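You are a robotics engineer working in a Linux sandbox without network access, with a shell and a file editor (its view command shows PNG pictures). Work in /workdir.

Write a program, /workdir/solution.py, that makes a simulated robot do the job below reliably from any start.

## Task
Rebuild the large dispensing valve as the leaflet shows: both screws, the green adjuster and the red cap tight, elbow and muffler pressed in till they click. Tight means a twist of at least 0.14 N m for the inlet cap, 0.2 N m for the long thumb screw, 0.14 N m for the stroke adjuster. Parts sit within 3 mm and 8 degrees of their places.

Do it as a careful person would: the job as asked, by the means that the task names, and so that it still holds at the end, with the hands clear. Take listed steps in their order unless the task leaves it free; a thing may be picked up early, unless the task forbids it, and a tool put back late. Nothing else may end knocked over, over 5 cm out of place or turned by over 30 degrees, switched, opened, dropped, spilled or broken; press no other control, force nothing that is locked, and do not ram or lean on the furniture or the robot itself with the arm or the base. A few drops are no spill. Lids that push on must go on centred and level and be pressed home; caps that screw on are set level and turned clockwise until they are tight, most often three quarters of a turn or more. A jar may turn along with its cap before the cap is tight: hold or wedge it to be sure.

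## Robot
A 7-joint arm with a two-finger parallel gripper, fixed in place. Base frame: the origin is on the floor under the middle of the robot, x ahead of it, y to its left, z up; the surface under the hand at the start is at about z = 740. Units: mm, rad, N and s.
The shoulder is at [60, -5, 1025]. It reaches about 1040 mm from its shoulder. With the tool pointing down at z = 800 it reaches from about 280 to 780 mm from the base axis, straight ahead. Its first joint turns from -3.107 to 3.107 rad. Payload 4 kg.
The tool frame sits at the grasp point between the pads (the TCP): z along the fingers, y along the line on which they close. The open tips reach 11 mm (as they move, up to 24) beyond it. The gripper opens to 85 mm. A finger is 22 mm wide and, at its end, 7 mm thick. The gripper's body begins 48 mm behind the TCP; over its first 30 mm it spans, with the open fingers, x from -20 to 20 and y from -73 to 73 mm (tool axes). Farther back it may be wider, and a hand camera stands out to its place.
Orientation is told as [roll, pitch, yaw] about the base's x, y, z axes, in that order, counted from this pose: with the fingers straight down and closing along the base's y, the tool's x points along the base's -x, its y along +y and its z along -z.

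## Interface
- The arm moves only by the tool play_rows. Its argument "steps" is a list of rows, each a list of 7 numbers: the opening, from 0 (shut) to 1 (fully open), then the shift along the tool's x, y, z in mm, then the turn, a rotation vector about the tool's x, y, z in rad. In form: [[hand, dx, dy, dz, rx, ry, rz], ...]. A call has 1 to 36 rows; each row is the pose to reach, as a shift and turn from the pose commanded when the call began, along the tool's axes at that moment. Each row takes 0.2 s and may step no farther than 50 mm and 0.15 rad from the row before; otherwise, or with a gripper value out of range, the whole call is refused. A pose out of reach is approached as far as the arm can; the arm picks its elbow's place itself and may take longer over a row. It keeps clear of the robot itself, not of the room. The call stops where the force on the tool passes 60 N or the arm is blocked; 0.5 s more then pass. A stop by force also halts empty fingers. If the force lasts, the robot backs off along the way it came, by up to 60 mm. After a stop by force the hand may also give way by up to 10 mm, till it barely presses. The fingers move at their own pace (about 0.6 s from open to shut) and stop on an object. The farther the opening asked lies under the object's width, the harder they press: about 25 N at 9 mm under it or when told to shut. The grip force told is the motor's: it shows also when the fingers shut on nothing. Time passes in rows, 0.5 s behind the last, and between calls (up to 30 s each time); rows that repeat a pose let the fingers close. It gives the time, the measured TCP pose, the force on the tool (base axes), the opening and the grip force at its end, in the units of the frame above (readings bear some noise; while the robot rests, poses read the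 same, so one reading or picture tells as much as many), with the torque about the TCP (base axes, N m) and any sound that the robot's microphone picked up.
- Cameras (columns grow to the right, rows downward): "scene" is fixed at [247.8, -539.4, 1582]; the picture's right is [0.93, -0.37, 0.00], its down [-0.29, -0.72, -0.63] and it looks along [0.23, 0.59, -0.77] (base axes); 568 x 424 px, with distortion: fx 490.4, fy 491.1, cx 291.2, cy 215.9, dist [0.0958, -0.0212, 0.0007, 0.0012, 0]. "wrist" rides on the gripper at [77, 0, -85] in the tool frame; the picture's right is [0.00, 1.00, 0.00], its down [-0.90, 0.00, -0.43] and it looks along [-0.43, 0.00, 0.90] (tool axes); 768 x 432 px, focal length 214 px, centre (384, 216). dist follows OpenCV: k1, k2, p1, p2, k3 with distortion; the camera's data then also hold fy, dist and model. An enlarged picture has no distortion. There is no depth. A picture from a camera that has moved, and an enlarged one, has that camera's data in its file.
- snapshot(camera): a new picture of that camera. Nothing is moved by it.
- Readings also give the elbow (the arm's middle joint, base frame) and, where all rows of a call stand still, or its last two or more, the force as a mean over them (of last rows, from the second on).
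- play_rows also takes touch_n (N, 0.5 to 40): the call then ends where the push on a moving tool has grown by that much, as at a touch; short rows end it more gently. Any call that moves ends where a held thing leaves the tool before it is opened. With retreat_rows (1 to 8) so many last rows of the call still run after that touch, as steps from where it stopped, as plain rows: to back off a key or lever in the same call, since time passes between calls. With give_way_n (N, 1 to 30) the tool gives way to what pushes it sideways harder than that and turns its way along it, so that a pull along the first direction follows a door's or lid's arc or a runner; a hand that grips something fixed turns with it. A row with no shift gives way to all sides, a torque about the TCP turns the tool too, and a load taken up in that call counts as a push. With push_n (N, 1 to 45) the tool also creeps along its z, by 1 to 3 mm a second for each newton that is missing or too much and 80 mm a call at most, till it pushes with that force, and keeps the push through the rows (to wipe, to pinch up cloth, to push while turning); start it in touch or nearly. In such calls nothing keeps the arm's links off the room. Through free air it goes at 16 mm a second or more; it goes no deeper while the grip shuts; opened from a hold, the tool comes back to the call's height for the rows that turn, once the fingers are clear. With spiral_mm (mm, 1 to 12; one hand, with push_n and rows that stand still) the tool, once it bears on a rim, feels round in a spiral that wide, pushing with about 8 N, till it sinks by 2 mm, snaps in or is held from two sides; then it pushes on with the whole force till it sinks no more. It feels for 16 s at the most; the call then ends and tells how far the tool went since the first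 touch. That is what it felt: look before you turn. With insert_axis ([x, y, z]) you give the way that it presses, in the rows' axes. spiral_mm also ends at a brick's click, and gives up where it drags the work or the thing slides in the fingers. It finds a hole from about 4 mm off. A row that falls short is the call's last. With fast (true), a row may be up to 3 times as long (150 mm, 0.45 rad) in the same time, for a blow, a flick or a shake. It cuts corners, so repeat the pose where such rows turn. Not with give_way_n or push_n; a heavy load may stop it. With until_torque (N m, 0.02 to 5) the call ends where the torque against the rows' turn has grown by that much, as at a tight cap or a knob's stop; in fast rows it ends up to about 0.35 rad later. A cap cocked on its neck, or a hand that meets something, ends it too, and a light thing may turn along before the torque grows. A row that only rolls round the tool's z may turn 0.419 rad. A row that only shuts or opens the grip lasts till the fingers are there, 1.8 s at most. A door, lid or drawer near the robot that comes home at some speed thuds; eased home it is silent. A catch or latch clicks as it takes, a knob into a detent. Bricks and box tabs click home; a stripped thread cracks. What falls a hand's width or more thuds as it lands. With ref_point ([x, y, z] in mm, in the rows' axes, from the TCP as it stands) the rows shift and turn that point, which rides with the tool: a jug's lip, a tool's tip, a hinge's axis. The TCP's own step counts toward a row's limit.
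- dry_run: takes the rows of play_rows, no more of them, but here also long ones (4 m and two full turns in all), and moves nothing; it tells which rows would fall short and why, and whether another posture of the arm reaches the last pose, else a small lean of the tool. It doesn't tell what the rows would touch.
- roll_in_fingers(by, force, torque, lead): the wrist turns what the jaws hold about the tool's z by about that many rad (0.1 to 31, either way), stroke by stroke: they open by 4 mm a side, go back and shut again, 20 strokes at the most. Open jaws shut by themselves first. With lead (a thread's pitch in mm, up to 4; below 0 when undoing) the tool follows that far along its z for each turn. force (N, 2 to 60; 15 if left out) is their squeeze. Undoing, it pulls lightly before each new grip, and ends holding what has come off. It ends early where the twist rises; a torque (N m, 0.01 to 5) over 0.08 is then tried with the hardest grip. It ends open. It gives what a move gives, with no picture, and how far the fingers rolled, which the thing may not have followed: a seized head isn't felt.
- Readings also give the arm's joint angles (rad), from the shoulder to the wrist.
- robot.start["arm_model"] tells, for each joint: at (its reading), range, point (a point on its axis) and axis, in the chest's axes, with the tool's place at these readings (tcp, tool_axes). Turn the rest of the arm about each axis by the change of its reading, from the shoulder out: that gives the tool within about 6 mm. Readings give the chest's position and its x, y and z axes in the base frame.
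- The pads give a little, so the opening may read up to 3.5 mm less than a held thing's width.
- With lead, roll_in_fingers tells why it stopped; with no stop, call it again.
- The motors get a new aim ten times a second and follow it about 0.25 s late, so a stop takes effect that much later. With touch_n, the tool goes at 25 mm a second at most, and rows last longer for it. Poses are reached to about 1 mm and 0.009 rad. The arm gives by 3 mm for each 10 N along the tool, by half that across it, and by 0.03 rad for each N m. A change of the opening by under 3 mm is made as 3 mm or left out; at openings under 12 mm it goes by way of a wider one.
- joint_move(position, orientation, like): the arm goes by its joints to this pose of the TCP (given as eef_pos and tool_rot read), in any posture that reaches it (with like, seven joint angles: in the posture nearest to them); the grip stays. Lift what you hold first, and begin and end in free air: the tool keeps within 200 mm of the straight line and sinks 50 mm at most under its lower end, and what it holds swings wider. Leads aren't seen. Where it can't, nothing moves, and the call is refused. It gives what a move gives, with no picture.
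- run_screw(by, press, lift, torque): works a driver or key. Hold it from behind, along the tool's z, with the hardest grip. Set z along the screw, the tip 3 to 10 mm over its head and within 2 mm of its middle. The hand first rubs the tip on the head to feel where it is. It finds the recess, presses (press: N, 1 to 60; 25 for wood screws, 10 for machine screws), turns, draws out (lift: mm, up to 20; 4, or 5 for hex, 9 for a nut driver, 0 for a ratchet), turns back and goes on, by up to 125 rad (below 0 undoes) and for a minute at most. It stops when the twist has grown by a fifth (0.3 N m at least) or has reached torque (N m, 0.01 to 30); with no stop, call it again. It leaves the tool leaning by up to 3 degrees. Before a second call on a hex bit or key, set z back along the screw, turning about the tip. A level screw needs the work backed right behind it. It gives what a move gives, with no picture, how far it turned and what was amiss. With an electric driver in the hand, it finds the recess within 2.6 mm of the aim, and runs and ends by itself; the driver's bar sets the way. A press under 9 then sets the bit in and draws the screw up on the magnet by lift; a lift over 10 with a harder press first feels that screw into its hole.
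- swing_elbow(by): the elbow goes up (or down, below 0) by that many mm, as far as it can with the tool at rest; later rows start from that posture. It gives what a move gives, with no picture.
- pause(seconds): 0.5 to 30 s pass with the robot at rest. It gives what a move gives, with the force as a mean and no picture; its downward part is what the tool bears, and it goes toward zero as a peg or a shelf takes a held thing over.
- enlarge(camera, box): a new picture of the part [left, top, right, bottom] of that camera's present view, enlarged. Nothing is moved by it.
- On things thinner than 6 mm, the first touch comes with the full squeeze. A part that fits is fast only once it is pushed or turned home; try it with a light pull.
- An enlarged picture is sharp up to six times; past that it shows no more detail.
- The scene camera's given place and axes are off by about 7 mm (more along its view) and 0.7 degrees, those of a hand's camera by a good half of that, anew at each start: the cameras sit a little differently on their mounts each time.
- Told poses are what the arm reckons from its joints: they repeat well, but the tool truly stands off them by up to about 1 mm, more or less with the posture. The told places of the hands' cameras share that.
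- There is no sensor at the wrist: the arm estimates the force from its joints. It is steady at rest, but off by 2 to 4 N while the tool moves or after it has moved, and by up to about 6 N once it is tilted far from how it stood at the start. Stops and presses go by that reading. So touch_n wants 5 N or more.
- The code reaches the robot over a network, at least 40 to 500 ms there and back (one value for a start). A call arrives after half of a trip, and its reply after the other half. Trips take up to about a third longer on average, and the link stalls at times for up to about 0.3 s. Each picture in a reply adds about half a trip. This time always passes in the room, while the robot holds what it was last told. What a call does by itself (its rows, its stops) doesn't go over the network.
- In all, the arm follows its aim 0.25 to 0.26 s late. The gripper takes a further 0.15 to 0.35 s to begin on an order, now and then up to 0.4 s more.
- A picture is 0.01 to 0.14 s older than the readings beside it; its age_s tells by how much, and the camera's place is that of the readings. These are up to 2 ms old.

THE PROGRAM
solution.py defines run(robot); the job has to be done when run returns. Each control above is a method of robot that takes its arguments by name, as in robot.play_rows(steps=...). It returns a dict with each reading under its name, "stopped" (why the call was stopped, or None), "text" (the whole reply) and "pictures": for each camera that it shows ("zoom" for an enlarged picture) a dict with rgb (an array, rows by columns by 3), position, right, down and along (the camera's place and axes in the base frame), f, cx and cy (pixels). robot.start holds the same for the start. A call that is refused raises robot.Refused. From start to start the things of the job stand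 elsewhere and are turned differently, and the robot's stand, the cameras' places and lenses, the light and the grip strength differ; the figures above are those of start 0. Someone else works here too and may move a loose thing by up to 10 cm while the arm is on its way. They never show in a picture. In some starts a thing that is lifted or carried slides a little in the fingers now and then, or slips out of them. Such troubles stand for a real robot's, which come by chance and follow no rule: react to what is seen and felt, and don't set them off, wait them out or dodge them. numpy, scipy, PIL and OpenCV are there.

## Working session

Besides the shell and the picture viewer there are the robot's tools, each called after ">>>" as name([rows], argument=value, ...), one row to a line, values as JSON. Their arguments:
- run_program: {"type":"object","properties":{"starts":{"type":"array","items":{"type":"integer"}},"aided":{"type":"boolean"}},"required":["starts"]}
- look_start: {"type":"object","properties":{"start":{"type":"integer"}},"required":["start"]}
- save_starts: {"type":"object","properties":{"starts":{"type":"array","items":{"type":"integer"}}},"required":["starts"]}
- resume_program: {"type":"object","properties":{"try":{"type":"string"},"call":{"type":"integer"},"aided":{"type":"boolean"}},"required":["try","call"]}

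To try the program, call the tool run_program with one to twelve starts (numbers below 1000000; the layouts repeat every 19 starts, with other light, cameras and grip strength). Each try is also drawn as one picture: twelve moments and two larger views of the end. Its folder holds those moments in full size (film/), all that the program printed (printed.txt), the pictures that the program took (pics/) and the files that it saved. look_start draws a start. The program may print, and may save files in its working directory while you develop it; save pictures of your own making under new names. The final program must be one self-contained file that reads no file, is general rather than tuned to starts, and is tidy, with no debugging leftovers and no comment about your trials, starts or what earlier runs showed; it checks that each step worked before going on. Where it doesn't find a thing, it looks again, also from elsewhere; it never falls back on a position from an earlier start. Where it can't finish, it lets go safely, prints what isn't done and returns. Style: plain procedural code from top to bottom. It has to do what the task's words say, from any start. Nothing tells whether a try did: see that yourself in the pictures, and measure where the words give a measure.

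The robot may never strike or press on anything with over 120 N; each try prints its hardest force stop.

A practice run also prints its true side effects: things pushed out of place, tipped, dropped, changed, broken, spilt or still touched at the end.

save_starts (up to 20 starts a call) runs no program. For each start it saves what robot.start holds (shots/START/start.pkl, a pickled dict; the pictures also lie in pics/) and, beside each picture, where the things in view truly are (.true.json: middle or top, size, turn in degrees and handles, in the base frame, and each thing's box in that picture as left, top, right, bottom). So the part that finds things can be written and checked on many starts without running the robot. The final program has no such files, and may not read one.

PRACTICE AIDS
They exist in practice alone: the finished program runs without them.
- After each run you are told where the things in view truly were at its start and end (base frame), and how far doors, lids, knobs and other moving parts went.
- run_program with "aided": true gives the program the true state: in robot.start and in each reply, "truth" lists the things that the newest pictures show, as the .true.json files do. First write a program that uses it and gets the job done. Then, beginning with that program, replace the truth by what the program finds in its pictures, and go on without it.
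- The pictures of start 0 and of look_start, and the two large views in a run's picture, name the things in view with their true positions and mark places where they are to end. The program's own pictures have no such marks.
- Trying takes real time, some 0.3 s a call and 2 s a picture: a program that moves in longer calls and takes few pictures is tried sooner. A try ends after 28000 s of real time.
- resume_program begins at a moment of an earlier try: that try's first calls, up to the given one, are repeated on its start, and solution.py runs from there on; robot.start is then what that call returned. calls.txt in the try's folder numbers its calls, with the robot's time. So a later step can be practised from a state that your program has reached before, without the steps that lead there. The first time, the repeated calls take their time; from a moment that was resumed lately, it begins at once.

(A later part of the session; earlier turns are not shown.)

```bash
cd /workdir && cat src/d_fit.py src/e_arm.py
```

```text
# ---------------------------------------------------------------- fitting shapes to pictures

def project(view, points):
    local = unapply(view.pose, points)
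    return local[..., :2] / np.maximum(local[..., 2:], 1.0) * view.f + view.centre


def on_plane(view, pixels, z):
    """Where the rays through pixels meet the level plane at height z."""
    flat = (np.asarray(pixels, float) - view.centre) / view.f
    rays = np.concatenate([flat, np.ones(flat.shape[:-1] + (1,))], -1) @ view.pose[:3, :3].T
    return view.pose[:3, 3] + rays * (z - view.pose[2, 3]) / np.minimum(rays[..., 2:], -1e-3)


def in_frame(view, pixels, margin=3):
    return ((pixels > margin) & (pixels < np.array(view.rgb.shape[1::-1]) - 1 - margin)).all(axis=-1)


def pixels_per_mm(view, point):
    return view.f / unapply(view.pose, point)[2]


def sample(image, pixels):
    flat = pixels.reshape(-1, pixels.shape[-2], 2).astype(np.float32)
    values = cv2.remap(image, flat[..., 0], flat[..., 1], cv2.INTER_LINEAR, borderMode=cv2.BORDER_CONSTANT)
    return values.reshape(pixels.shape[:-1] + image.shape[2:])


def lookup(image, pixels):
    """The values of a plane picture at the nearest pixels; 0 outside it."""
    columns, rows = np.clip(np.round(pixels).astype(int) + 1, 0, np.array(image.shape[::-1]) + 1).T
    return np.pad(image, 1)[rows, columns]


def edge_field(view, blur):
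    """The picture's edges as (cos, sin) of twice their direction, about 1 long on a clear edge."""
    if blur not in view.fields:
        smooth = cv2.GaussianBlur(np.sqrt(view.rgb.astype(np.float32) + 8), (0, 0), blur)
        dx, dy = (cv2.Sobel(smooth, cv2.CV_32F, *order) / 8 for order in ((1, 0), (0, 1)))
        xx, yy, xy = (dx * dx).sum(axis=2), (dy * dy).sum(axis=2), (dx * dy).sum(axis=2)
        floor = max(4 * float(np.median(xx + yy)), (0.16 / blur) ** 2)
        scale = cv2.dilate(xx + yy, np.ones((2 * round(1.2 * blur) + 1,) * 2, np.uint8)) + floor
        view.fields[blur] = SimpleNamespace(smooth=smooth, floor=floor,
                                            turns=np.dstack([xx - yy, 2 * xy]) / scale[..., None])
    return view.fields[blur]


def uncovered(view, points, covers):
    """Which points none of some placed models hides from the camera."""
    shown = np.ones(len(points), bool)
    for model, pose in covers:
        holes = [mouth for mouth in model.holes if mouth.facing > 0]
        shown[shown] = in_sight(model, unapply(pose, points[shown]), unapply(pose, view.pose[:3, 3]), holes)
    return shown


def seen_edges(view, model, pose, covers=()):
    """A placed model's visible edge points, their pixels and their normals in the picture."""
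    points, along = outline(model, unapply(pose, view.pose[:3, 3]))
    points, along = apply(pose, points), along @ pose[:3, :3].T
    pixels = project(view, points)
    step = project(view, points + 0.1 * along) - pixels
    keep = (np.linalg.norm(step, axis=1) > 0.03 * pixels_per_mm(view, pose[:3, 3])) & uncovered(view, points, covers)
    return points[keep], pixels[keep], unit(step[keep])[:, ::-1] * [1, -1]


def edge_scores(view, pixels, normals, shifts, blur):
    """How well the edges match the picture, for each shift (in pixels) of them all."""
    moved = pixels + shifts[:, None]
    turns = np.c_[normals[:, 0] ** 2 - normals[:, 1] ** 2, 2 * normals[:, 0] * normals[:, 1]]
    total = (sample(edge_field(view, blur).turns, moved) * turns).sum(axis=(1, 2))
    return total / np.maximum(in_frame(view, moved).sum(axis=1), 0.6 * len(pixels) + 1)


def edge_offsets(view, pixels, normals, reach):
    """How far along each normal the nearest clear edge lies, and how clear it is (0 to 1)."""
    field = edge_field(view, 1.0)
    steps = np.arange(-reach - 1.5, reach + 1.6, 0.5)
    values = sample(field.smooth, pixels[:, None] + steps[:, None] * normals[:, None])
    slope = np.linalg.norm(values[:, 2:] - values[:, :-2], axis=2)
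    before, here, after = slope[:, :-2], slope[:, 1:-1], slope[:, 2:]
    clear = here ** 2 / (here ** 2 + field.floor) * (here >= before) * (here > after)
    best = (clear * here ** 0.3 * np.exp(-(steps[2:-2] / reach) ** 2)).argmax(axis=1)
    before, here, after, clear = (values[np.arange(len(best)), best] for values in (before, here, after, clear))
    offsets = steps[2:-2][best] + 0.25 * (after - before) / np.maximum(2 * here - before - after, 1e-6)
    return offsets * (clear > 0), clear * in_frame(view, pixels, reach + 2)


def edge_equations(view, model, pose, reach, covers=()):
    """For each edge point: its place, its miss in pixels, that miss per mm of motion, and a weight."""
    points, pixels, normals = seen_edges(view, model, pose, covers)
    keep = in_frame(view, pixels)
    if keep.sum() < 8:
        return np.zeros((0, 3)), np.zeros(0), np.zeros((0, 3)), np.zeros(0)
    points, pixels, normals = points[keep], pixels[keep], normals[keep]
    misses, clear = edge_offsets(view, pixels, normals, reach)
    local = unapply(view.pose, points)
    rates = np.c_[normals, -(normals * local[:, :2]).sum(axis=1) / local[:, 2]] * view.f / local[:, 2:]
    return points, misses, rates @ view.pose[:3, :3].T, clear / (1 + (2.5 * misses / reach) ** 2) ** 2


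def moved_by(pose, motion, frame):
    """The pose after a shift and a turn (six numbers) along and about a frame's axes."""
    return frame @ pose_of(motion[:3], spin(motion[3:])) @ np.linalg.inv(frame) @ pose


def refine(views, model, pose, spread, frame=None, reaches=(5, 4, 3, 2, 2), covers=(), prior=None):
    """Fits a pose to the edges; spread tells how far it may stray from the prior, in the frame's axes.

    Returns the pose and the share of the model's edges that the pictures bear out.
    """
    frame = pose_of(pose[:3, 3]) if frame is None else frame
    prior = pose if prior is None else prior
    stiffness = np.diag(np.array(spread, float) ** -2)
    for reach in reaches:
        stray = np.linalg.inv(frame) @ pose @ np.linalg.inv(prior) @ frame
        matrix = stiffness.copy()
        pull = -stiffness @ np.r_[stray[:3, 3], Rotation.from_matrix(stray[:3, :3]).as_rotvec()]
        matches = [np.zeros(1)]
        for view in views:
            points, misses, rates, weights = edge_equations(view, model, pose, reach, covers)
            rates = rates @ frame[:3, :3]
            rows = np.c_[rates, np.cross(unapply(frame, points), rates)]
            matrix += 0.3 * (rows.T * weights) @ rows
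            pull += 0.3 * (rows.T * weights) @ misses
            matches.append(np.sqrt(weights))
        pose = moved_by(pose, np.linalg.solve(matrix, pull), frame)
    return pose, float(np.concatenate(matches).mean())


def grid_shifts(reach, step):
    ticks = np.arange(-round(reach / step), round(reach / step) + 1) * step
    shifts = np.stack(np.meshgrid(ticks, ticks), -1).reshape(-1, 2)
    return shifts[np.hypot(*shifts.T) <= reach + 0.5 * step]


def search(view, model, poses, reach, covers=(), across=np.eye(3)[:2]):
    """The best of some poses, each tried all over a disc (radius reach, spanned by across)."""
    scale = pixels_per_mm(view, poses[0][:3, 3])
    blur = float(np.clip(round(reach * scale / 25), 1, 3))
    shifts = grid_shifts(reach, max(1.2 * blur / scale, reach / 24)) @ across
    best, best_score = poses[0], -1.0
    for pose in poses:
        points, pixels, normals = seen_edges(view, model, pose, covers)
        if len(points) < 8:
            continue
        middle, some = points.mean(axis=0), slice(None, None, 1 + len(points) // 260)
        in_picture = project(view, middle + shifts) - project(view, middle)
        scores = edge_scores(view, pixels[some], normals[some], in_picture, blur)
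        if scores.max() > best_score:
            best, best_score = pose_of(shifts[scores.argmax()]) @ pose, float(scores.max())
    return best, best_score



# ---------------------------------------------------------------- the arm and what it may hit

TABLE, LOOKOUT, LOOSE_HEIGHT = 740.0, 1035.0, 62.0
SHOULDER = np.array([60.0, 0.0, 1025.0])
UPPER_ARM, FOREARM, WRIST = 420.8, 314.4, 310.0
NEAREST, FARTHEST = 250.0, 727.0
FULLY_OPEN = 85.3
DOWN = np.diag([-1.0, 1.0, -1.0])


class Unfinished(Exception):
    """Raised where the job can't be taken any further."""


def tool_pose(place, yaw, tilt=0.0):
    """The fingers close along a level line; a tilt above 0 points them towards the camera's side."""
    return pose_of(place, spin(yaw * UP) @ spin([0, tilt, 0]) @ DOWN)


HOME = tool_pose((400, 0, 1100), PI)


def yaw_of(tool):
    return heading(tool[:3, 1]) - PI / 2


def tilt_of(tool):
    return math.atan2(tool[2, 0], -tool[2, 2])


def bearing(place):
    return heading(np.asarray(place)[:2] - SHOULDER[:2])


def roll_of(tool):
    """The yaw as the arm feels it: its last joint is at its limits near 0 and a full turn."""
    return (yaw_of(tool) - bearing(tool[:3, 3])) % (2 * PI)


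def raised(pose, height):
    return pose_of(height * UP) @ pose


def turned_about(pose, place, angle):
    return moved_by(pose, np.r_[0, 0, 0, angle * UP], pose_of(place))


def apart(one, other):
    """The distance and the angle between two poses."""
    return (float(np.linalg.norm(one[:3, 3] - other[:3, 3])),
            float(Rotation.from_matrix(one[:3, :3].T @ other[:3, :3]).magnitude()))


def tool_now():
    return pose_of(state.reply["eef_pos"], Rotation.from_euler("xyz", state.reply["tool_rot"]).as_matrix() @ DOWN)


def wrist_of(tool):
    return tool[:3, 3] - WRIST * tool[:3, 2] - SHOULDER


def reachable(tool):
    """Whether the arm gets there with its elbow up and its wrist's joints well inside their ranges."""
    wrist = wrist_of(tool)
    span = np.linalg.norm(wrist)
    if not NEAREST - 1 < span < FARTHEST + 1:
        return False
    across = unit(np.cross(UP, wrist))
    forearm = spin(across * math.acos((FOREARM ** 2 + span ** 2 - UPPER_ARM ** 2) / (2 * FOREARM * span))) @ wrist / span
    hinge = unit(np.cross(forearm, tool[:3, 2]))
    return bool(forearm @ tool[:3, 2] > math.cos(1.9) and hinge @ across > -0.1 and hinge @ tool[:3, 1] < 0.9
                and math.cos(roll_of(tool)) < 0.9)


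def within_reach(tool):
    """The pose, drawn towards the shoulder or pushed away from it, and then straightened, as far as the arm needs."""
    for share in np.linspace(0, 1, 11):
        eased = between(tool, tool_pose(tool[:3, 3], yaw_of(tool)), share) if share else tool
        wrist = wrist_of(eased)
        level = np.linalg.norm(wrist[:2])
        limits = np.sqrt(np.maximum(np.array([NEAREST, FARTHEST]) ** 2 - wrist[2] ** 2, 0))
        eased = pose_of(np.r_[wrist[:2] * (np.clip(level, *limits) / level - 1), 0]) @ eased
        if reachable(eased):
            break
    return eased


def tip_reach(width):
    """How far the fingertips reach beyond the TCP at an opening."""
    return math.sqrt(57.5 ** 2 - (width / 2 - 5.7) ** 2) - 33.0


def link(half_width, thickness, start, end):
    """A bar of the gripper between two points (y, z) of the tool's frame."""
    bar = block(None, (-half_width, half_width), (-thickness / 2, thickness / 2), (0, math.dist(start, end)))
    bar.pose = pose_of((0, *start), spin([math.atan2(start[0] - end[0], end[1] - start[1]), 0, 0])) @ bar.pose
    return bar


@functools.lru_cache(maxsize=256)
def fingers(width):
    """The pads and their linkage at an opening."""
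    half, tip = width / 2, tip_reach(width)
    swing = 0.57 - math.asin((half - 5.7) / 57.5)
    knuckle = (30.6 + 31.8 * math.cos(swing), -86.5 + 31.8 * math.sin(swing))
    bars = [(11, 7.5, (half + 3.75, tip), (half + 3.75, tip - 37.5)), (13.5, 9, (half + 5, tip - 19), (half + 28, tip - 52)),
            (20, 12, (half + 7.5, tip - 40), (13, -77)), (13.5, 14, (half + 24, tip - 48), knuckle)]
    return SimpleNamespace(holes=(), solids=[link(x, thickness, *np.multiply(ends, (side, 1)))
                                             for side in (-1, 1) for x, thickness, *ends in bars])


OPEN_PADS = shape([block(None, (-11.4, 11.4), sorted((43.1 * side, 49 * side)), (-26.2, 11.15)) for side in (-1, 1)])
HAND_BODY = [block(None, (-16, 16), (-62, 62), (-100, -64)), block(None, (-43, 43), (-43, 43), (-140, -63)),
             block(None, (-62, -30), (-30, 30), (-115, -68)), block(None, (40, 104), (-24, 24), (-125, -66)),
             block(None, (-48, 80), (-48, 48), (-190, -135)), turned(None, (52, -370), (52, -135))]


def lowest(solids, pose):
    return min(apply(pose @ solid.pose, solid.corners)[:, 2].min() for solid in solids)


def obstacles(*without):
    """Points all over the things in the room, but for those named."""
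    return np.vstack([state.clutter] + [apply(thing.pose, thing.model.hull[::2])
                                        for name, thing in state.things.items() if name not in without])


def room_round(solids, pose, points):
    """The least gap between placed solids and the points, up to 25 mm."""
    corners = np.vstack([apply(pose @ solid.pose, solid.corners) for solid in solids])
    near = points[((points > corners.min(axis=0) - 25) & (points < corners.max(axis=0) + 25)).all(axis=1)]
    return float(min(gap_to(solid, unapply(pose, near)).min(initial=25) for solid in solids))


def hand_room(tool, width, points):
    """The room round the hand at a pose; its body is to keep farther off than its fingers."""
    if lowest(HAND_BODY, tool) < TABLE + 6:
        return -1.0
    return min(room_round(fingers(width).solids, tool, points), room_round(HAND_BODY, tool, points) - 5)


def play(poses, **options):
    """Takes the tool through the poses, a row each; tells whether it went all the way."""
    for first in range(0, len(poses), 20):
        steps = np.linalg.inv(state.aim) @ np.array(poses[first:first + 20])
        rows = np.c_[np.full(len(steps), state.opening / FULLY_OPEN), steps[:, :3, 3],
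                     Rotation.from_matrix(steps[:, :3, :3]).as_rotvec()]
        state.reply = state.robot.play_rows(steps=rows.tolist(), **options)
        state.aim = poses[first + len(steps) - 1]
        off, askew = apart(state.aim, tool_now())
        if state.reply["stopped"] or off > 6 or askew > 0.04:
            state.aim = tool_now()
            return False
    return True


def between(one, other, share):
    turn = Rotation.from_matrix(one[:3, :3].T @ other[:3, :3]).as_rotvec()
    return pose_of(one[:3, 3] + share * (other[:3, 3] - one[:3, 3]), one[:3, :3] @ spin(share * turn))


def straight(one, other, step):
    distance, angle = apart(one, other)
    count = max(1, math.ceil(max(distance / step, angle / 0.12)))
    return [between(one, other, (k + 1) / count) for k in range(count)]


def glide(goal, step=20.0, **options):
    """Moves in a straight line, by at most that many mm a row."""
    return play(straight(state.aim, goal, step) + [goal], **options)


def arc(start, goal, height):
    """Poses that lead up to a height, round the shoulder and down to the goal, keeping the last joint in range."""
    ends = np.array([[np.linalg.norm(tool[:2, 3] - SHOULDER[:2]), bearing(tool[:3, 3]), roll_of(tool)]
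                     for tool in (start, goal)])
    ends[0][2] += 2 * PI * round((state.reply["joint angles"][6] + PI - ends[0][2]) / (2 * PI))
    leans = [pose_of(axes=spin(-yaw_of(tool) * UP) @ tool[:3, :3]) for tool in (start, goal)]
    marks = [raised(start, rise) for rise in np.linspace(0, height - start[2, 3], 5)]
    for share in np.linspace(0, 1, 25):
        radius, angle, roll = ends[0] + share * (ends[1] - ends[0])
        place = [SHOULDER[0] + radius * math.cos(angle), radius * math.sin(angle), height]
        marks.append(pose_of(place, spin((angle + roll) * UP)) @ between(*leans, share))
    marks += [raised(goal, rise) for rise in np.linspace(height - goal[2, 3], 0, 5)]
    marks = [start] + [within_reach(mark) for mark in marks[1:-1]] + [goal]
    lengths = np.cumsum([0] + [max(np.divide(apart(a, b), (40, 0.12))) + 1e-6 for a, b in zip(marks, marks[1:])])
    places = np.interp(np.linspace(0, lengths[-1], math.ceil(lengths[-1]) + 1)[1:-1], lengths, np.arange(len(marks)))
    return [between(marks[int(place)], marks[int(place) + 1], place % 1) for place in places] + [goal]


def route(goal):
    """The lowest arc to a pose that keeps the hand and its load clear, or else the roomiest."""
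    points = obstacles(state.held)
    load = state.things[state.held].model.solids if state.held else None

    def room(tool):
        gap = hand_room(tool, max(state.opening, state.reply["gripper_width"]), points)
        return min(gap, room_round(load, tool @ state.grip, points)) if load else gap

    least_height = max(state.aim[2, 3], goal[2, 3])
    if np.linalg.norm(goal[:2, 3] - state.aim[:2, 3]) > 30 or apart(state.aim, goal)[1] > 0.3:
        hanging = max(tool[2, 3] - lowest(load, tool @ state.grip) for tool in (state.aim, goal)) if load else 0
        least_height = max(least_height, TABLE + LOOSE_HEIGHT + max(hanging, 30))
    wanted = min(15.0, room(state.aim) - 1, room(goal) - 1)
    best, best_room = None, -np.inf
    for rise in (0, 20, 40, 60, 90, 120, 160, 210, 270):
        poses = arc(state.aim, goal, least_height + rise)
        least = min(room(tool) for tool in straight(state.aim, poses[0], 20) + poses)
        if least > best_room + 1 or least >= wanted:
            best, best_room = poses, least
        if least >= wanted:
            break
    if best_room < wanted: note("tight travel", best_room, wanted)
    return best + [goal]


def travel(goal):
    """Goes to a pose, by way of home where the arm's posture keeps it from there; tells whether it got there."""
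    arrived = play(route(goal))
    if not arrived: note("travel cut", state.reply["stopped"], apart(goal, tool_now()), np.array(state.reply["joint angles"]), goal, state.reply["text"])
    if not arrived and not state.reply["stopped"]:
        play(route(within_reach(raised(state.aim, max(0.0, HOME[2, 3] - state.aim[2, 3])))))
        unwind()
        arrived = play(route(goal))
        if not arrived: note("travel cut again", state.reply["stopped"], apart(goal, tool_now()), np.array(state.reply["joint angles"]), goal, state.reply["text"])
    state.aim = between(state.aim, tool_now(), 0.5)
    return arrived


def unwind():
    """Goes home by the joints, into the posture that has the elbow up and the wrist's joints mid-range."""
    try:
        state.reply = state.robot.joint_move(position=HOME[:3, 3].tolist(), orientation=[0, 0, PI],
                                             like=[0, 0.1, 0, 1.5, 0, 1.5, 0])
        state.aim = tool_now()
        note("unwound", np.array(state.reply["joint angles"]), state.aim, state.reply["stopped"])
    except state.robot.Refused as reason:
        note("REFUSED", reason)


def set_opening(width):
    state.opening = float(np.clip(width, 0, FULLY_OPEN))
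    play([state.aim])


def force_now():
    return np.array(state.reply["contact_force"])
```

```bash
cd /workdir && cat src/f_look.py src/g_find.py
```

```text
# ---------------------------------------------------------------- taking pictures

def look(points, margin=10.0):
    """A picture from the hand, enlarged to hold the points and a margin (in mm) round them."""
    wide = SimpleNamespace(pose=tool_now() @ state.camera, f=state.focal, centre=state.frame / 2)
    pixels = project(wide, points)
    spans = np.ptp(pixels, axis=0) + 2 * margin * abs(pixels_per_mm(wide, np.mean(points, axis=0)))
    half = np.clip(max(spans / state.frame), 1 / 6, 1) * state.frame / 2
    middle = np.clip((pixels.min(axis=0) + pixels.max(axis=0)) / 2, half, state.frame - half)
    return enlarged(middle, half)


def told_camera(picture):
    """The camera's pose as a picture tells it, less the height by which it tops what the tool's readings imply."""
    axes = Rotation.from_matrix(np.transpose([picture["right"], picture["down"], picture["along"]])).as_matrix()
    return pose_of(picture["position"] - 1.1 * UP, axes)


def enlarged(middle, half):
    reply = state.robot.enlarge(camera="wrist", box=np.r_[middle - half, middle + half].tolist())
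    picture = reply["pictures"]["zoom"]
    tool = told_camera(picture) @ np.linalg.inv(state.mount)
    return SimpleNamespace(rgb=picture["rgb"], f=picture["f"], centre=np.array([picture["cx"], picture["cy"]]) - 0.5,
                           tool=tool, pose=tool @ state.camera, fields={}, maps=None,
                           truth=reply.get("truth"),
                           covers=[(fingers(state.reply["gripper_width"]), tool)])


def viewpoint(target, yaw, slant, distance):
    """The tool's pose that shows a point from a distance, along a ray that slants from upright."""
    tool = tool_pose((0, 0, 0), yaw, 0.36 - slant)
    ray = tool[:3, :3] @ [-math.sin(0.36), 0, math.cos(0.36)]
    return pose_of(target - distance * ray - apply(tool, state.camera[:3, 3])) @ tool


def look_from(points, yaw, slant, distance, margin):
    """Takes the camera to a viewpoint, farther off where the hand lacks room, and gives a picture of the points."""
    middle, others = (points.min(axis=0) + points.max(axis=0)) / 2, obstacles()
    for farther in range(0, 400, 25):
        tool = viewpoint(middle, yaw, slant, distance)
        tool = within_reach(raised(tool, farther))
        if hand_room(tool, state.opening, others) > 15:
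            break
    travel(tool)
    return look(points, margin)


def sighting(view, model, pose, covers=()):
    """A model's edge points (in its frame) with the pixels that show them, after a free fit to a picture."""
    for _ in range(2):
        pose, match = refine([view], model, pose, (4, 4, 6, 0.015, 0.015, 0.015), None, (4, 3, 2, 2), covers)
    points, pixels, normals = seen_edges(view, model, pose, covers)
    offsets, clear = edge_offsets(view, pixels, normals, 2)
    weights = clear / (1 + (1.25 * offsets) ** 2) ** 2
    return SimpleNamespace(view=view, match=match, points=unapply(pose, points), normals=normals,
                           pixels=pixels + offsets[:, None] * normals,
                           weights=np.sqrt(weights / (weights.sum() + 1e-9)) / pixels_per_mm(view, pose[:3, 3]))


def misses_in(sight, pose):
    """How far a sighting's points miss their edges, with the model at a pose and the camera as it is now reckoned."""
    sight.view.pose = sight.view.tool @ state.camera
    return ((project(sight.view, apply(pose, sight.points)) - sight.pixels) * sight.normals).sum(axis=1) * sight.weights


def calibrate(valve, wides):
    """Finds the valve's place, and the camera's on the hand, from all round the valve and from the open fingers."""
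    views, of_valve, of_pads, rough = [], [], [], valve.pose
    for quarters, slant, distance in ((1, 0.6, 300), (1, 0.1, 180), (2, 0.1, 330), (2, 0.55, 210), (3, 0.6, 300), (3, 0.1, 180)):
        view = look_from(hull_of(valve), quarters * PI / 2, slant, distance, 10)
        ray = unit(rough[:3, 3] - view.pose[:3, 3])
        pose = search(view, valve.model, [pose_of(depth * ray) @ rough for depth in range(-15, 16, 3)], 18, view.covers)[0]
        of_valve.append(sighting(view, valve.model, pose, view.covers))
        views.append(view)

    def misfit(x):
        state.camera = state.mount @ pose_of(x[:3], spin(x[3:6]))
        valve.pose = turned_about(pose_of(x[6:9]) @ rough, rough[:3, 3], x[9])
        return np.concatenate([x / [4, 4, 8, 0.01, 0.01, 0.01, 20, 20, 0.2, 0.1]]
                              + [4.5 * misses_in(sight, valve.pose) for sight in of_valve if sight.match > 0.4]
                              + [5 * misses_in(sight, sight.view.tool) for sight in of_pads if sight.match > 0.4])

    def settle():
        misfit(optimize.least_squares(misfit, np.zeros(10), x_scale="jac").x)
        note("mount", np.linalg.inv(state.mount) @ state.camera, "valve", valve.pose, np.array([s.match for s in of_valve]), np.array([np.linalg.norm(misses_in(s, valve.pose)) for s in of_valve] + [np.linalg.norm(misses_in(s, s.view.tool)) for s in of_pads[:2]]))
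        for view in views + wides:
            view.pose = view.tool @ state.camera

    settle()
    of_valve = [sighting(view, valve.model, valve.pose, view.covers) for view in views]
    of_pads = [sighting(view, OPEN_PADS, view.tool) for view in wides]
    settle()
    for view in views: shot(view, "cal", (valve.model, valve.pose))
    return sum(sight.match > 0.4 for sight in of_valve) >= 4


def survey(shift):
    """Enlarged pictures that cover the table in reach, and a wide one from each of their places.

    A shift of 1 or -1 moves the pictures' borders and shows everything under another angle.
    """
    tiles, wides = [], []
    columns = [-310, 20, 350][::1 if state.aim[1, 3] < 0 else -1]
    for x in (310, 480, 650, 820):
        for y in columns:
            middle = np.array([x + 35 * shift, y + 45 * shift, TABLE])
            tool = viewpoint(middle, PI + 0.15 * shift, (690 - x) / 1100 + 0.25 * shift, 400)
            travel(within_reach(raised(tool, max(0.0, LOOKOUT - tool[2, 3]))))
            tiles.append(look(middle + CORNERS * [125, 225, 0], 0))
            wides.append(enlarged(state.frame / 2, state.frame / 2))
        columns.reverse()
    return tiles, wides


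# ---------------------------------------------------------------- finding things

# Colours as ranges of log(red / green), log(blue / green) and log(green), each less that of the table's wood.
COLOURS = {
    "wood": (-0.06, 0.07, -0.09, 0.09, -0.9, 0.3), "red": (0.17, 3, -0.1, 0.6, -3, 3),
    "orange": (0.11, 0.6, -2, -0.08, -3, 3), "yellow": (-0.2, 0.08, -3, -0.15, -0.1, 3),
    "brass": (-0.22, 0.16, -0.9, -0.07, -3, 3), "tan": (-0.14, 0.04, -0.25, 0.04, 0.06, 3),
    "green": (-3, -0.19, -1, 0.08, -3, 3), "blue": (-3, -0.17, 0.3, 3, -3, 3),
    "white": (-0.25, 0, 0.04, 0.36, -0.2, 3), "dark": (-0.3, 0.05, 0.02, 0.4, -5, -0.25),
    "slate": (-0.3, 0.07, -0.06, 0.4, -5, -0.15), "metal": (-0.26, 0.02, 0.0, 0.36, -5, 3),
    "cream": (-0.25, -0.08, -0.25, 0.1, 0.05, 3), "bleached wood": (-0.3, 0.07, -0.09, 0.085, -0.9, 0.7),
}
STAND_LEAN = 0.45
IN_GLARE = {"brass": "white", "slate": "white", "yellow": "cream"}


def tints(view):
    logs = np.log(cv2.GaussianBlur(view.rgb.astype(np.float32), (0, 0), 0.8) + 6)
    return np.dstack([logs[..., 0] - logs[..., 1], logs[..., 2] - logs[..., 1], logs[..., 1]])


def learn_wood(views):
    """The tint of the table: the commonest warm one in the pictures."""
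    values = np.vstack([tints(view)[::6, ::6, :2].reshape(-1, 2) for view in views])
    values = values[values[:, 0] - values[:, 1] > 0.12]
    state.wood = np.median(values, axis=0)


def colour_map(view, colour):
    """How well each pixel fits a colour, in per cent."""
    if not view.maps:
        values = tints(view) - np.r_[state.wood, 0].astype(np.float32)
        small = values[::4, ::4]
        wooden = (np.hypot(small[..., 0], small[..., 1]) < 0.08).astype(np.float32) + 1e-6
        light = cv2.blur(small[..., 2] * wooden, (45, 45)) + 0.02 * np.average(small[..., 2], weights=wooden)
        values[..., 2] -= cv2.resize(light / (cv2.blur(wooden, (45, 45)) + 0.02), values.shape[1::-1])
        view.maps = {"tints": np.int16(1000 * values)}
    if colour not in view.maps:
        low, high = np.float32(1000 * np.reshape(COLOURS[colour], (3, 2)).T)
        inside = np.minimum(view.maps["tints"] - low, high - view.maps["tints"]) / np.float32([0.6, 0.8, 1.4])
        view.maps[colour] = np.uint8(np.clip(50 + np.minimum.reduce(cv2.split(inside)), 0, 100))
        if colour in IN_GLARE:
            view.maps[colour] = np.maximum(view.maps[colour], np.uint8(0.4 * colour_map(view, IN_GLARE[colour])))
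        if colour == "wood":
            view.maps[colour] = np.maximum(view.maps[colour], colour_map(view, "bleached wood") * (view.rgb[..., 0] > 245))
    return view.maps[colour]


def mean_fit(view, colour, points):
    """The mean fit of a colour over points (last axis but one), leaving out those that the picture misses."""
    pixels = project(view, points)
    shown = in_frame(view, pixels, 0)
    return (sample(colour_map(view, colour), pixels) / 100 * shown).sum(axis=-1) / np.maximum(
        shown.sum(axis=-1), 0.7 * shown.shape[-1])


def colour_score(view, points, colours):
    """How well coloured points agree with the picture; a rare colour counts for more than its share."""
    kinds, counts = np.unique(colours, return_counts=True)
    fits = [mean_fit(view, colour, points[..., colours == colour, :]) for colour in kinds]
    return np.exp(np.average(np.log(np.array(fits) + 0.05), axis=0, weights=np.sqrt(counts)))


def silhouette(view, solids, pose, margin):
    """The pixels that placed solids cover, with a margin in mm."""
    mask = np.zeros(view.rgb.shape[:2], np.uint8)
    for solid in solids:
        corners = apply(pose @ solid.pose, solid.corners)
        if unapply(view.pose, corners)[:, 2].min() > 10:
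            rim = cv2.convexHull(np.round(project(view, corners)).astype(np.int32))
            cv2.fillConvexPoly(mask, rim, 1)
            cv2.polylines(mask, [rim], True, 1, max(1, round(2 * margin * pixels_per_mm(view, corners.mean(axis=0)))))
    return mask > 0


def explained(view, things, margin):
    """The pixels that the fingers and known things cover."""
    placed = view.covers + [(thing.model, thing.pose) for thing in things]
    return np.any([silhouette(view, model.solids, pose, margin) for model, pose in placed], axis=0)


def likeness(view, model, pose, covers):
    """How well a placed model agrees with a picture in its edges and in its colours."""
    _, pixels, normals = seen_edges(view, model, pose, covers)
    skin = apply(pose, model.skin)
    shown = in_sight(model, model.skin, unapply(pose, view.pose[:3, 3])) & uncovered(view, skin, covers)
    if len(pixels) < 8 or shown.sum() < 8:
        return 0.0, 0.0
    blur = 1.0 if pixels_per_mm(view, pose[:3, 3]) < 3.5 else 2.0
    return (max(0.0, float(edge_scores(view, pixels, normals, np.zeros((1, 2)), blur)[0])),
            float(colour_score(view, skin[shown], model.colours[shown])))


def covers_round(view, thing):
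    """The fingers and the other things that may hide a thing from the camera."""
    near = spatial.cKDTree(hull_of(thing)[::10, :2])
    return view.covers + [(other.model, other.pose) for name, other in state.things.items() if other is not thing
                          and name != state.held and near.query(hull_of(other)[::10, :2])[0].min() < 70]


def wood_round(view, thing, taken):
    """The share of wood just outside a thing's outline."""
    inner, outer = (silhouette(view, thing.model.solids, thing.pose, margin) for margin in (2.5, 5.5))
    return float(np.r_[colour_map(view, "wood")[outer & ~inner & ~taken] / 100, 0.5].mean())


def new_thing(kind, pose):
    return SimpleNamespace(kind=kind, model=MODELS[kind], pose=pose)


def hull_of(thing):
    return apply(thing.pose, thing.model.hull)


def middle_of(thing):
    return apply(thing.pose, thing.model.hull.mean(axis=0))


def is_round(thing):
    """Whether a thing, as it stands, looks the same from all sides."""
    return abs(thing.pose[2, 2]) > 0.9 and all(solid.radii is not None and not solid.pose[:3, 3].any()
                                                for solid in thing.model.solids)


def edges_near(view):
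    """For each of twelve directions in a picture, how clear an edge that runs so lies within 3 mm of each pixel."""
    if "edges" not in view.maps:
        size = 2 * round(3 * view.f / (view.pose[2, 3] - TABLE)) + 1
        disc = cv2.getStructuringElement(cv2.MORPH_ELLIPSE, (size, size))
        view.maps["edges"] = np.array([np.int8(cv2.dilate(edge_field(view, 1.0).turns @ np.float32([cos, sin]), disc))
                                       for cos, sin, _ in -100 * circle(1, 0, PI / 6)[0]])
    return view.maps["edges"]


def stencil(thing):
    """Points on a resting thing's edges, round it, and on its skin (the one deepest in its main colour first)."""
    eye, mix = unapply(thing.pose, 900 * UP), np.random.default_rng(0).permutation
    shown = in_sight(thing.model, thing.model.skin, eye)
    skin, colours = apply(thing.pose, thing.model.skin[shown]), thing.model.colours[shown]
    edges, along = outline(thing.model, eye)
    edges, along = apply(thing.pose, edges), along @ thing.pose[:3, :3].T
    level = mix(np.flatnonzero(np.abs(along[:, 2]) < 0.7))[:40]
    names, counts = np.unique(colours, return_counts=True)
    main = colours == names[counts.argmax()]
    depth = spatial.cKDTree(np.vstack([edges, skin[~main]])[:, :2]).query(skin[:, :2])[0]
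    chosen = np.concatenate([[(depth * main).argmax()]] + [mix(np.flatnonzero(colours == name))[:16] for name in names])
    grid = grid_shifts(np.linalg.norm(edges[:, :2], axis=1).max() + 9, 2)
    fence = mix(grid[np.abs(spatial.cKDTree(hull_of(thing)[:, :2]).query(grid)[0] - 7) < 1])[:20]
    return SimpleNamespace(points=skin[chosen], colours=colours[chosen], edges=edges[level], along=along[level],
                           fence=np.c_[fence, np.full(len(fence), 10)], width=np.ptp(edges[:, :2], axis=0).min())


def edge_fit(view, places, edges, along):
    """The mean fit of a picture's edges to those of a stencil, at each of its places."""
    middle = places.mean(axis=0)
    steps = project(view, middle + edges + along) - project(view, middle + edges)
    maps = edges_near(view)
    directions = np.round(np.arctan2(steps[:, 1], steps[:, 0]) / PI * len(maps)).astype(int) % len(maps)
    x, y, z = (np.float32(places[:, 0] - view.pose[:3, 3]) @ axis.astype(np.float32)[:, None] + np.float32(edges @ axis)
               for axis in view.pose[:3, :3].T)
    columns, rows = ((value / z * np.float32(view.f) + np.float32(centre + 0.5)).astype(np.int32)
                     for value, centre in zip((x, y), view.centre))
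    shown = (columns > 0) & (columns < maps.shape[2]) & (rows > 0) & (rows < maps.shape[1])
    fits = maps.take((directions * maps.shape[1] + rows) * maps.shape[2] + columns, mode="clip")
    return (fits * shown).sum(axis=1) / np.maximum(shown.sum(axis=1), 0.75 * len(edges)) / 100


def rough_guesses(views, masks, kind, rest):
    """The likeliest poses of a resting thing in some pictures, by its colours and its edges."""
    marks, found = stencil(new_thing(kind, rest)), []
    for view, taken in zip(views, masks):
        scale = view.f / (view.pose[2, 3] - TABLE)
        wood = cv2.blur(colour_map(view, "wood"), (15, 15)) > 85
        to_wood = cv2.distanceTransform(np.uint8(~wood), cv2.DIST_L2, 3) / scale - 10
        likely = (colour_map(view, marks.colours[0]) > 25) & ~taken & (to_wood < marks.width)
        stride = round(scale * np.clip(marks.width / 7, 2.5, 4))
        pixels = np.argwhere(likely[::stride, ::stride])[:, ::-1] * stride
        anchors = on_plane(view, pixels, TABLE + marks.points[0, 2])
        for yaw in [0] if is_round(new_thing(kind, rest)) else np.arange(40) * PI / 20:
            turn = spin(yaw * UP)
            places = (anchors - turn @ marks.points[0])[:, None]
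            if len(places):
                scores = np.maximum(edge_fit(view, places, marks.edges @ turn.T, marks.along @ turn.T), 0) ** 2
                best = np.argsort(-scores)[:60]
                scores = scores[best] * np.sqrt(colour_score(view, places[best] + marks.points @ turn.T, marks.colours)
                                                * mean_fit(view, "wood", places[best] + marks.fence @ turn.T))
                found += [(scores[k], view, taken, new_thing(kind, pose_of(places[best[k], 0], turn) @ rest))
                          for k in np.argsort(-scores)[:10]]
    return found


def fit_resting(view, thing, reach, sway, covers):
    """A resting thing's pose, fitted to a picture from a place and turn that are off by up to reach and sway."""
    turns = [0] if is_round(thing) else np.linspace(-sway, sway, 5)
    pose = search(view, thing.model, [turned_about(thing.pose, middle_of(thing), turn) for turn in turns], reach, covers)[0]
    return refine([view], thing.model, pose, (3, 3, 1e-3, 1e-5, 1e-5, 0.1 if len(turns) > 1 else 1e-5),
                  reaches=(4, 3, 2, 2), covers=covers)[0]


def sightings(views, masks, kind, rests, count=8):
    """Fitted guesses at where a thing is, each with a score from 0 to 1."""
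    chosen = []
    for score, view, taken, thing in sorted((guess for rest in rests for guess in rough_guesses(views, masks, kind, rest)),
                                            key=lambda guess: -guess[0]):
        if len(chosen) < count and score > 0.1 and not any(
                seen is view and np.linalg.norm(middle_of(other) - middle_of(thing)) < 15
                and apart(other.pose, thing.pose)[1] < 0.5 for seen, _, other in chosen):
            chosen.append((view, taken, thing))
    for view, taken, thing in chosen:
        thing.pose = fit_resting(view, thing, 7, 0.16, view.covers)
        thing.score = math.prod(likeness(view, thing.model, thing.pose, view.covers)) * wood_round(view, thing, taken)
    return sorted((thing for _, _, thing in chosen), key=lambda thing: -thing.score)


def is_free(thing, others):
    """Whether a thing keeps out of the others."""
    middles = apply(thing.pose, thing.model.hull[::9])
    return all(np.mean(np.min([gap_to(solid, unapply(other.pose, middles)) for solid in other.model.solids], axis=0) < 3) < 0.25
               for other in others)


def identify(views, wanted, least):
    """Gives each wanted name (with its kind's ways to rest) the best sighting that no better one lays claim to."""
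    masks = [explained(view, state.things.values(), 1) for view in views]
    found = [(name, thing) for name, rests in wanted.items() if name not in state.things
             for thing in sightings(views, masks, kind_of(name), rests)]
    for name, thing in sorted(found, key=lambda pair: -pair[1].score):
        if name not in state.things and thing.score > least and is_free(thing, state.things.values()):
            state.things[name] = thing


def kind_of(name):
    return "screw" if name.endswith("screw") else name


def screws_in_rack():
    """The screws that stand in the tall rack's holes; they also show where just the rack is."""
    rack, found = state.things["tall rack"], []
    view = look_from(apply(rack.pose, CORNERS * [80, 15, 60] + 60 * UP), PI, 0.45, 270, 15)
    for mouth in rack.model.holes:
        in_hole = pose_of((mouth.at[0], 0, 4))
        thing = new_thing("screw", rack.pose @ in_hole)
        thing.pose = fit_resting(view, thing, 16, 0, view.covers)
        rack_pose = thing.pose @ np.linalg.inv(in_hole)
        thing.score = math.prod(likeness(view, thing.model, thing.pose, view.covers + [(rack.model, rack_pose)]))
        note("screw in rack", thing.score, thing.pose[:3, 3] - rack.pose[:3, 3])
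        if thing.score > 0.15:
            found.append(thing)
            rack.pose = rack_pose
    shot(view, "rack", *[(thing.model, thing.pose) for thing in found], (rack.model, rack.pose))
    return found


def map_room(views):
    """Maps the table's top and the clutter on it: points through which neither wood nor a known thing shows.

    What is tall there is a leaflet's stand, which leans back.
    """
    ticks = np.arange(200, 1050, 5.0), np.arange(-650, 650, 5.0), TABLE + np.r_[0:41:8, 60:281:20]
    grid = np.stack(np.meshgrid(*map(np.float32, ticks), indexing="ij"), -1)
    blocked, strange = np.ones(grid.shape[:3], bool), np.zeros(grid.shape[:3], bool)
    steepest = np.zeros(grid.shape[:3], np.float32)
    for view in views:
        wood = cv2.medianBlur(np.uint8(colour_map(view, "wood") > 50), 3)
        unknown, open_view = np.uint8(~explained(view, state.things.values(), 5)), ~explained(view, [], 5)
        depths = [cv2.distanceTransform(mask, cv2.DIST_L2, 3) for mask in (wood, unknown)]
        for level in range(grid.shape[2]):
            cells = np.nonzero(blocked[..., level]) + (level,)
            pixels = project(view, grid[cells])
            size = 4 * view.f / np.maximum(unapply(view.pose, grid[cells])[:, 2], 1)
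            clear, foreign = (lookup(depth, pixels) > size for depth in depths)
            steep = unit(view.pose[:3, 3] - grid[cells])[:, 2] * lookup(open_view, pixels)
            strange[cells] = np.where(steep > steepest[cells], foreign, strange[cells])
            steepest[cells] = np.maximum(steep, steepest[cells])
            blocked[cells] = ~clear
    patches = ndimage.label(ndimage.binary_opening(~blocked[..., 0], iterations=3))[0]
    table_top = np.zeros(blocked.shape[:2], np.uint8)
    cells = np.argwhere(patches == np.bincount(patches[patches > 0]).argmax())
    cv2.fillConvexPoly(table_top, cv2.convexHull(cells[:, ::-1].astype(np.int32)), 1)
    solid = blocked & strange & ndimage.binary_erosion(table_top, iterations=5)[..., None]
    tall = ndimage.binary_opening(np.logical_and.accumulate(solid[..., 5:], axis=2)[..., 1:], np.ones((4, 4, 1)))
    for level, z in enumerate(ticks[2][6:]):
        tall[..., level] &= ndimage.shift(solid[..., 5], (round(STAND_LEAN * (z - TABLE) / 5), 0), order=0)
    state.clutter = np.vstack([cells[mask & ~ndimage.binary_erosion(mask)] for cells, mask in
                               ((grid[:, :, 1:6], solid[..., 1:6]), (grid[::2, ::2, 6:], tall[::2, ::2]))])
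    state.table_top = grid[::3, ::3, 0, :2][ndimage.binary_erosion(table_top, iterations=12)[::3, ::3]]


def take_stock(shift):
    """Surveys the table and finds on it the valve, the racks, all parts that are still loose and the clutter."""
    tiles, wides = survey(shift)
    if "valve" not in state.things:
        learn_wood(tiles)
        identify(tiles, {"valve": RESTS["valve"]}, 0.1)
        map_room(tiles + wides)
        if "valve" not in state.things or not calibrate(state.things["valve"], wides):
            state.things = {}
            return
        for view in tiles + wides:
            view.pose = view.tool @ state.camera
    for k, (a, b) in enumerate(zip(tiles, wides) if shift == 0 else ()): dump(a, "t%02d" % k), dump(b, "w%02d" % k)
    loose = [name for name in SOCKETS if name not in state.done]
    state.things = {name: thing for name, thing in state.things.items() if name not in loose}
    for names in (["tall rack", "low rack", "cover", "cylinder", "plate"], [name for name in loose if name in MODELS]):
        identify(tiles, {name: RESTS[name][:2 if name == "elbow" else 1] for name in names}, 0.15)
    if "tall rack" in state.things:
        state.things.update(zip([name for name in loose if kind_of(name) == "screw"], screws_in_rack()))
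    identify(tiles, {name: RESTS[kind_of(name)] for name in loose}, 0.3)
    map_room(tiles + wides)
    note("stock", {name: round(thing.score, 2) for name, thing in state.things.items() if thing.score < 0.3}, "missing", [name for name in loose if name not in state.things])


def look_for(name):
    """Finds a part again, first round where it was last and then all over the table."""
    if name in state.things:
        area = np.r_[middle_of(state.things.pop(name))[:2], TABLE] + CORNERS * [130, 130, 0]
        for yaw, slant in ((PI, 0.2), (PI / 2, 0.35), (3 * PI / 2, 0.35)):
            view = look_from(area, bearing(area.mean(axis=0)) + yaw, slant, 330, 0)
            identify([view], {name: RESTS[kind_of(name)]}, 0.25)
            shot(view, "look for " + name, *[(t.model, t.pose) for k, t in state.things.items() if k == name])
            if name in state.things:
                note("found again", name, state.things[name].pose, state.things[name].score)
                return
    for shift in (1, -1):
        take_stock(shift)
        if name in state.things:
            return
    raise Unfinished(f"the {name} can't be found")
```

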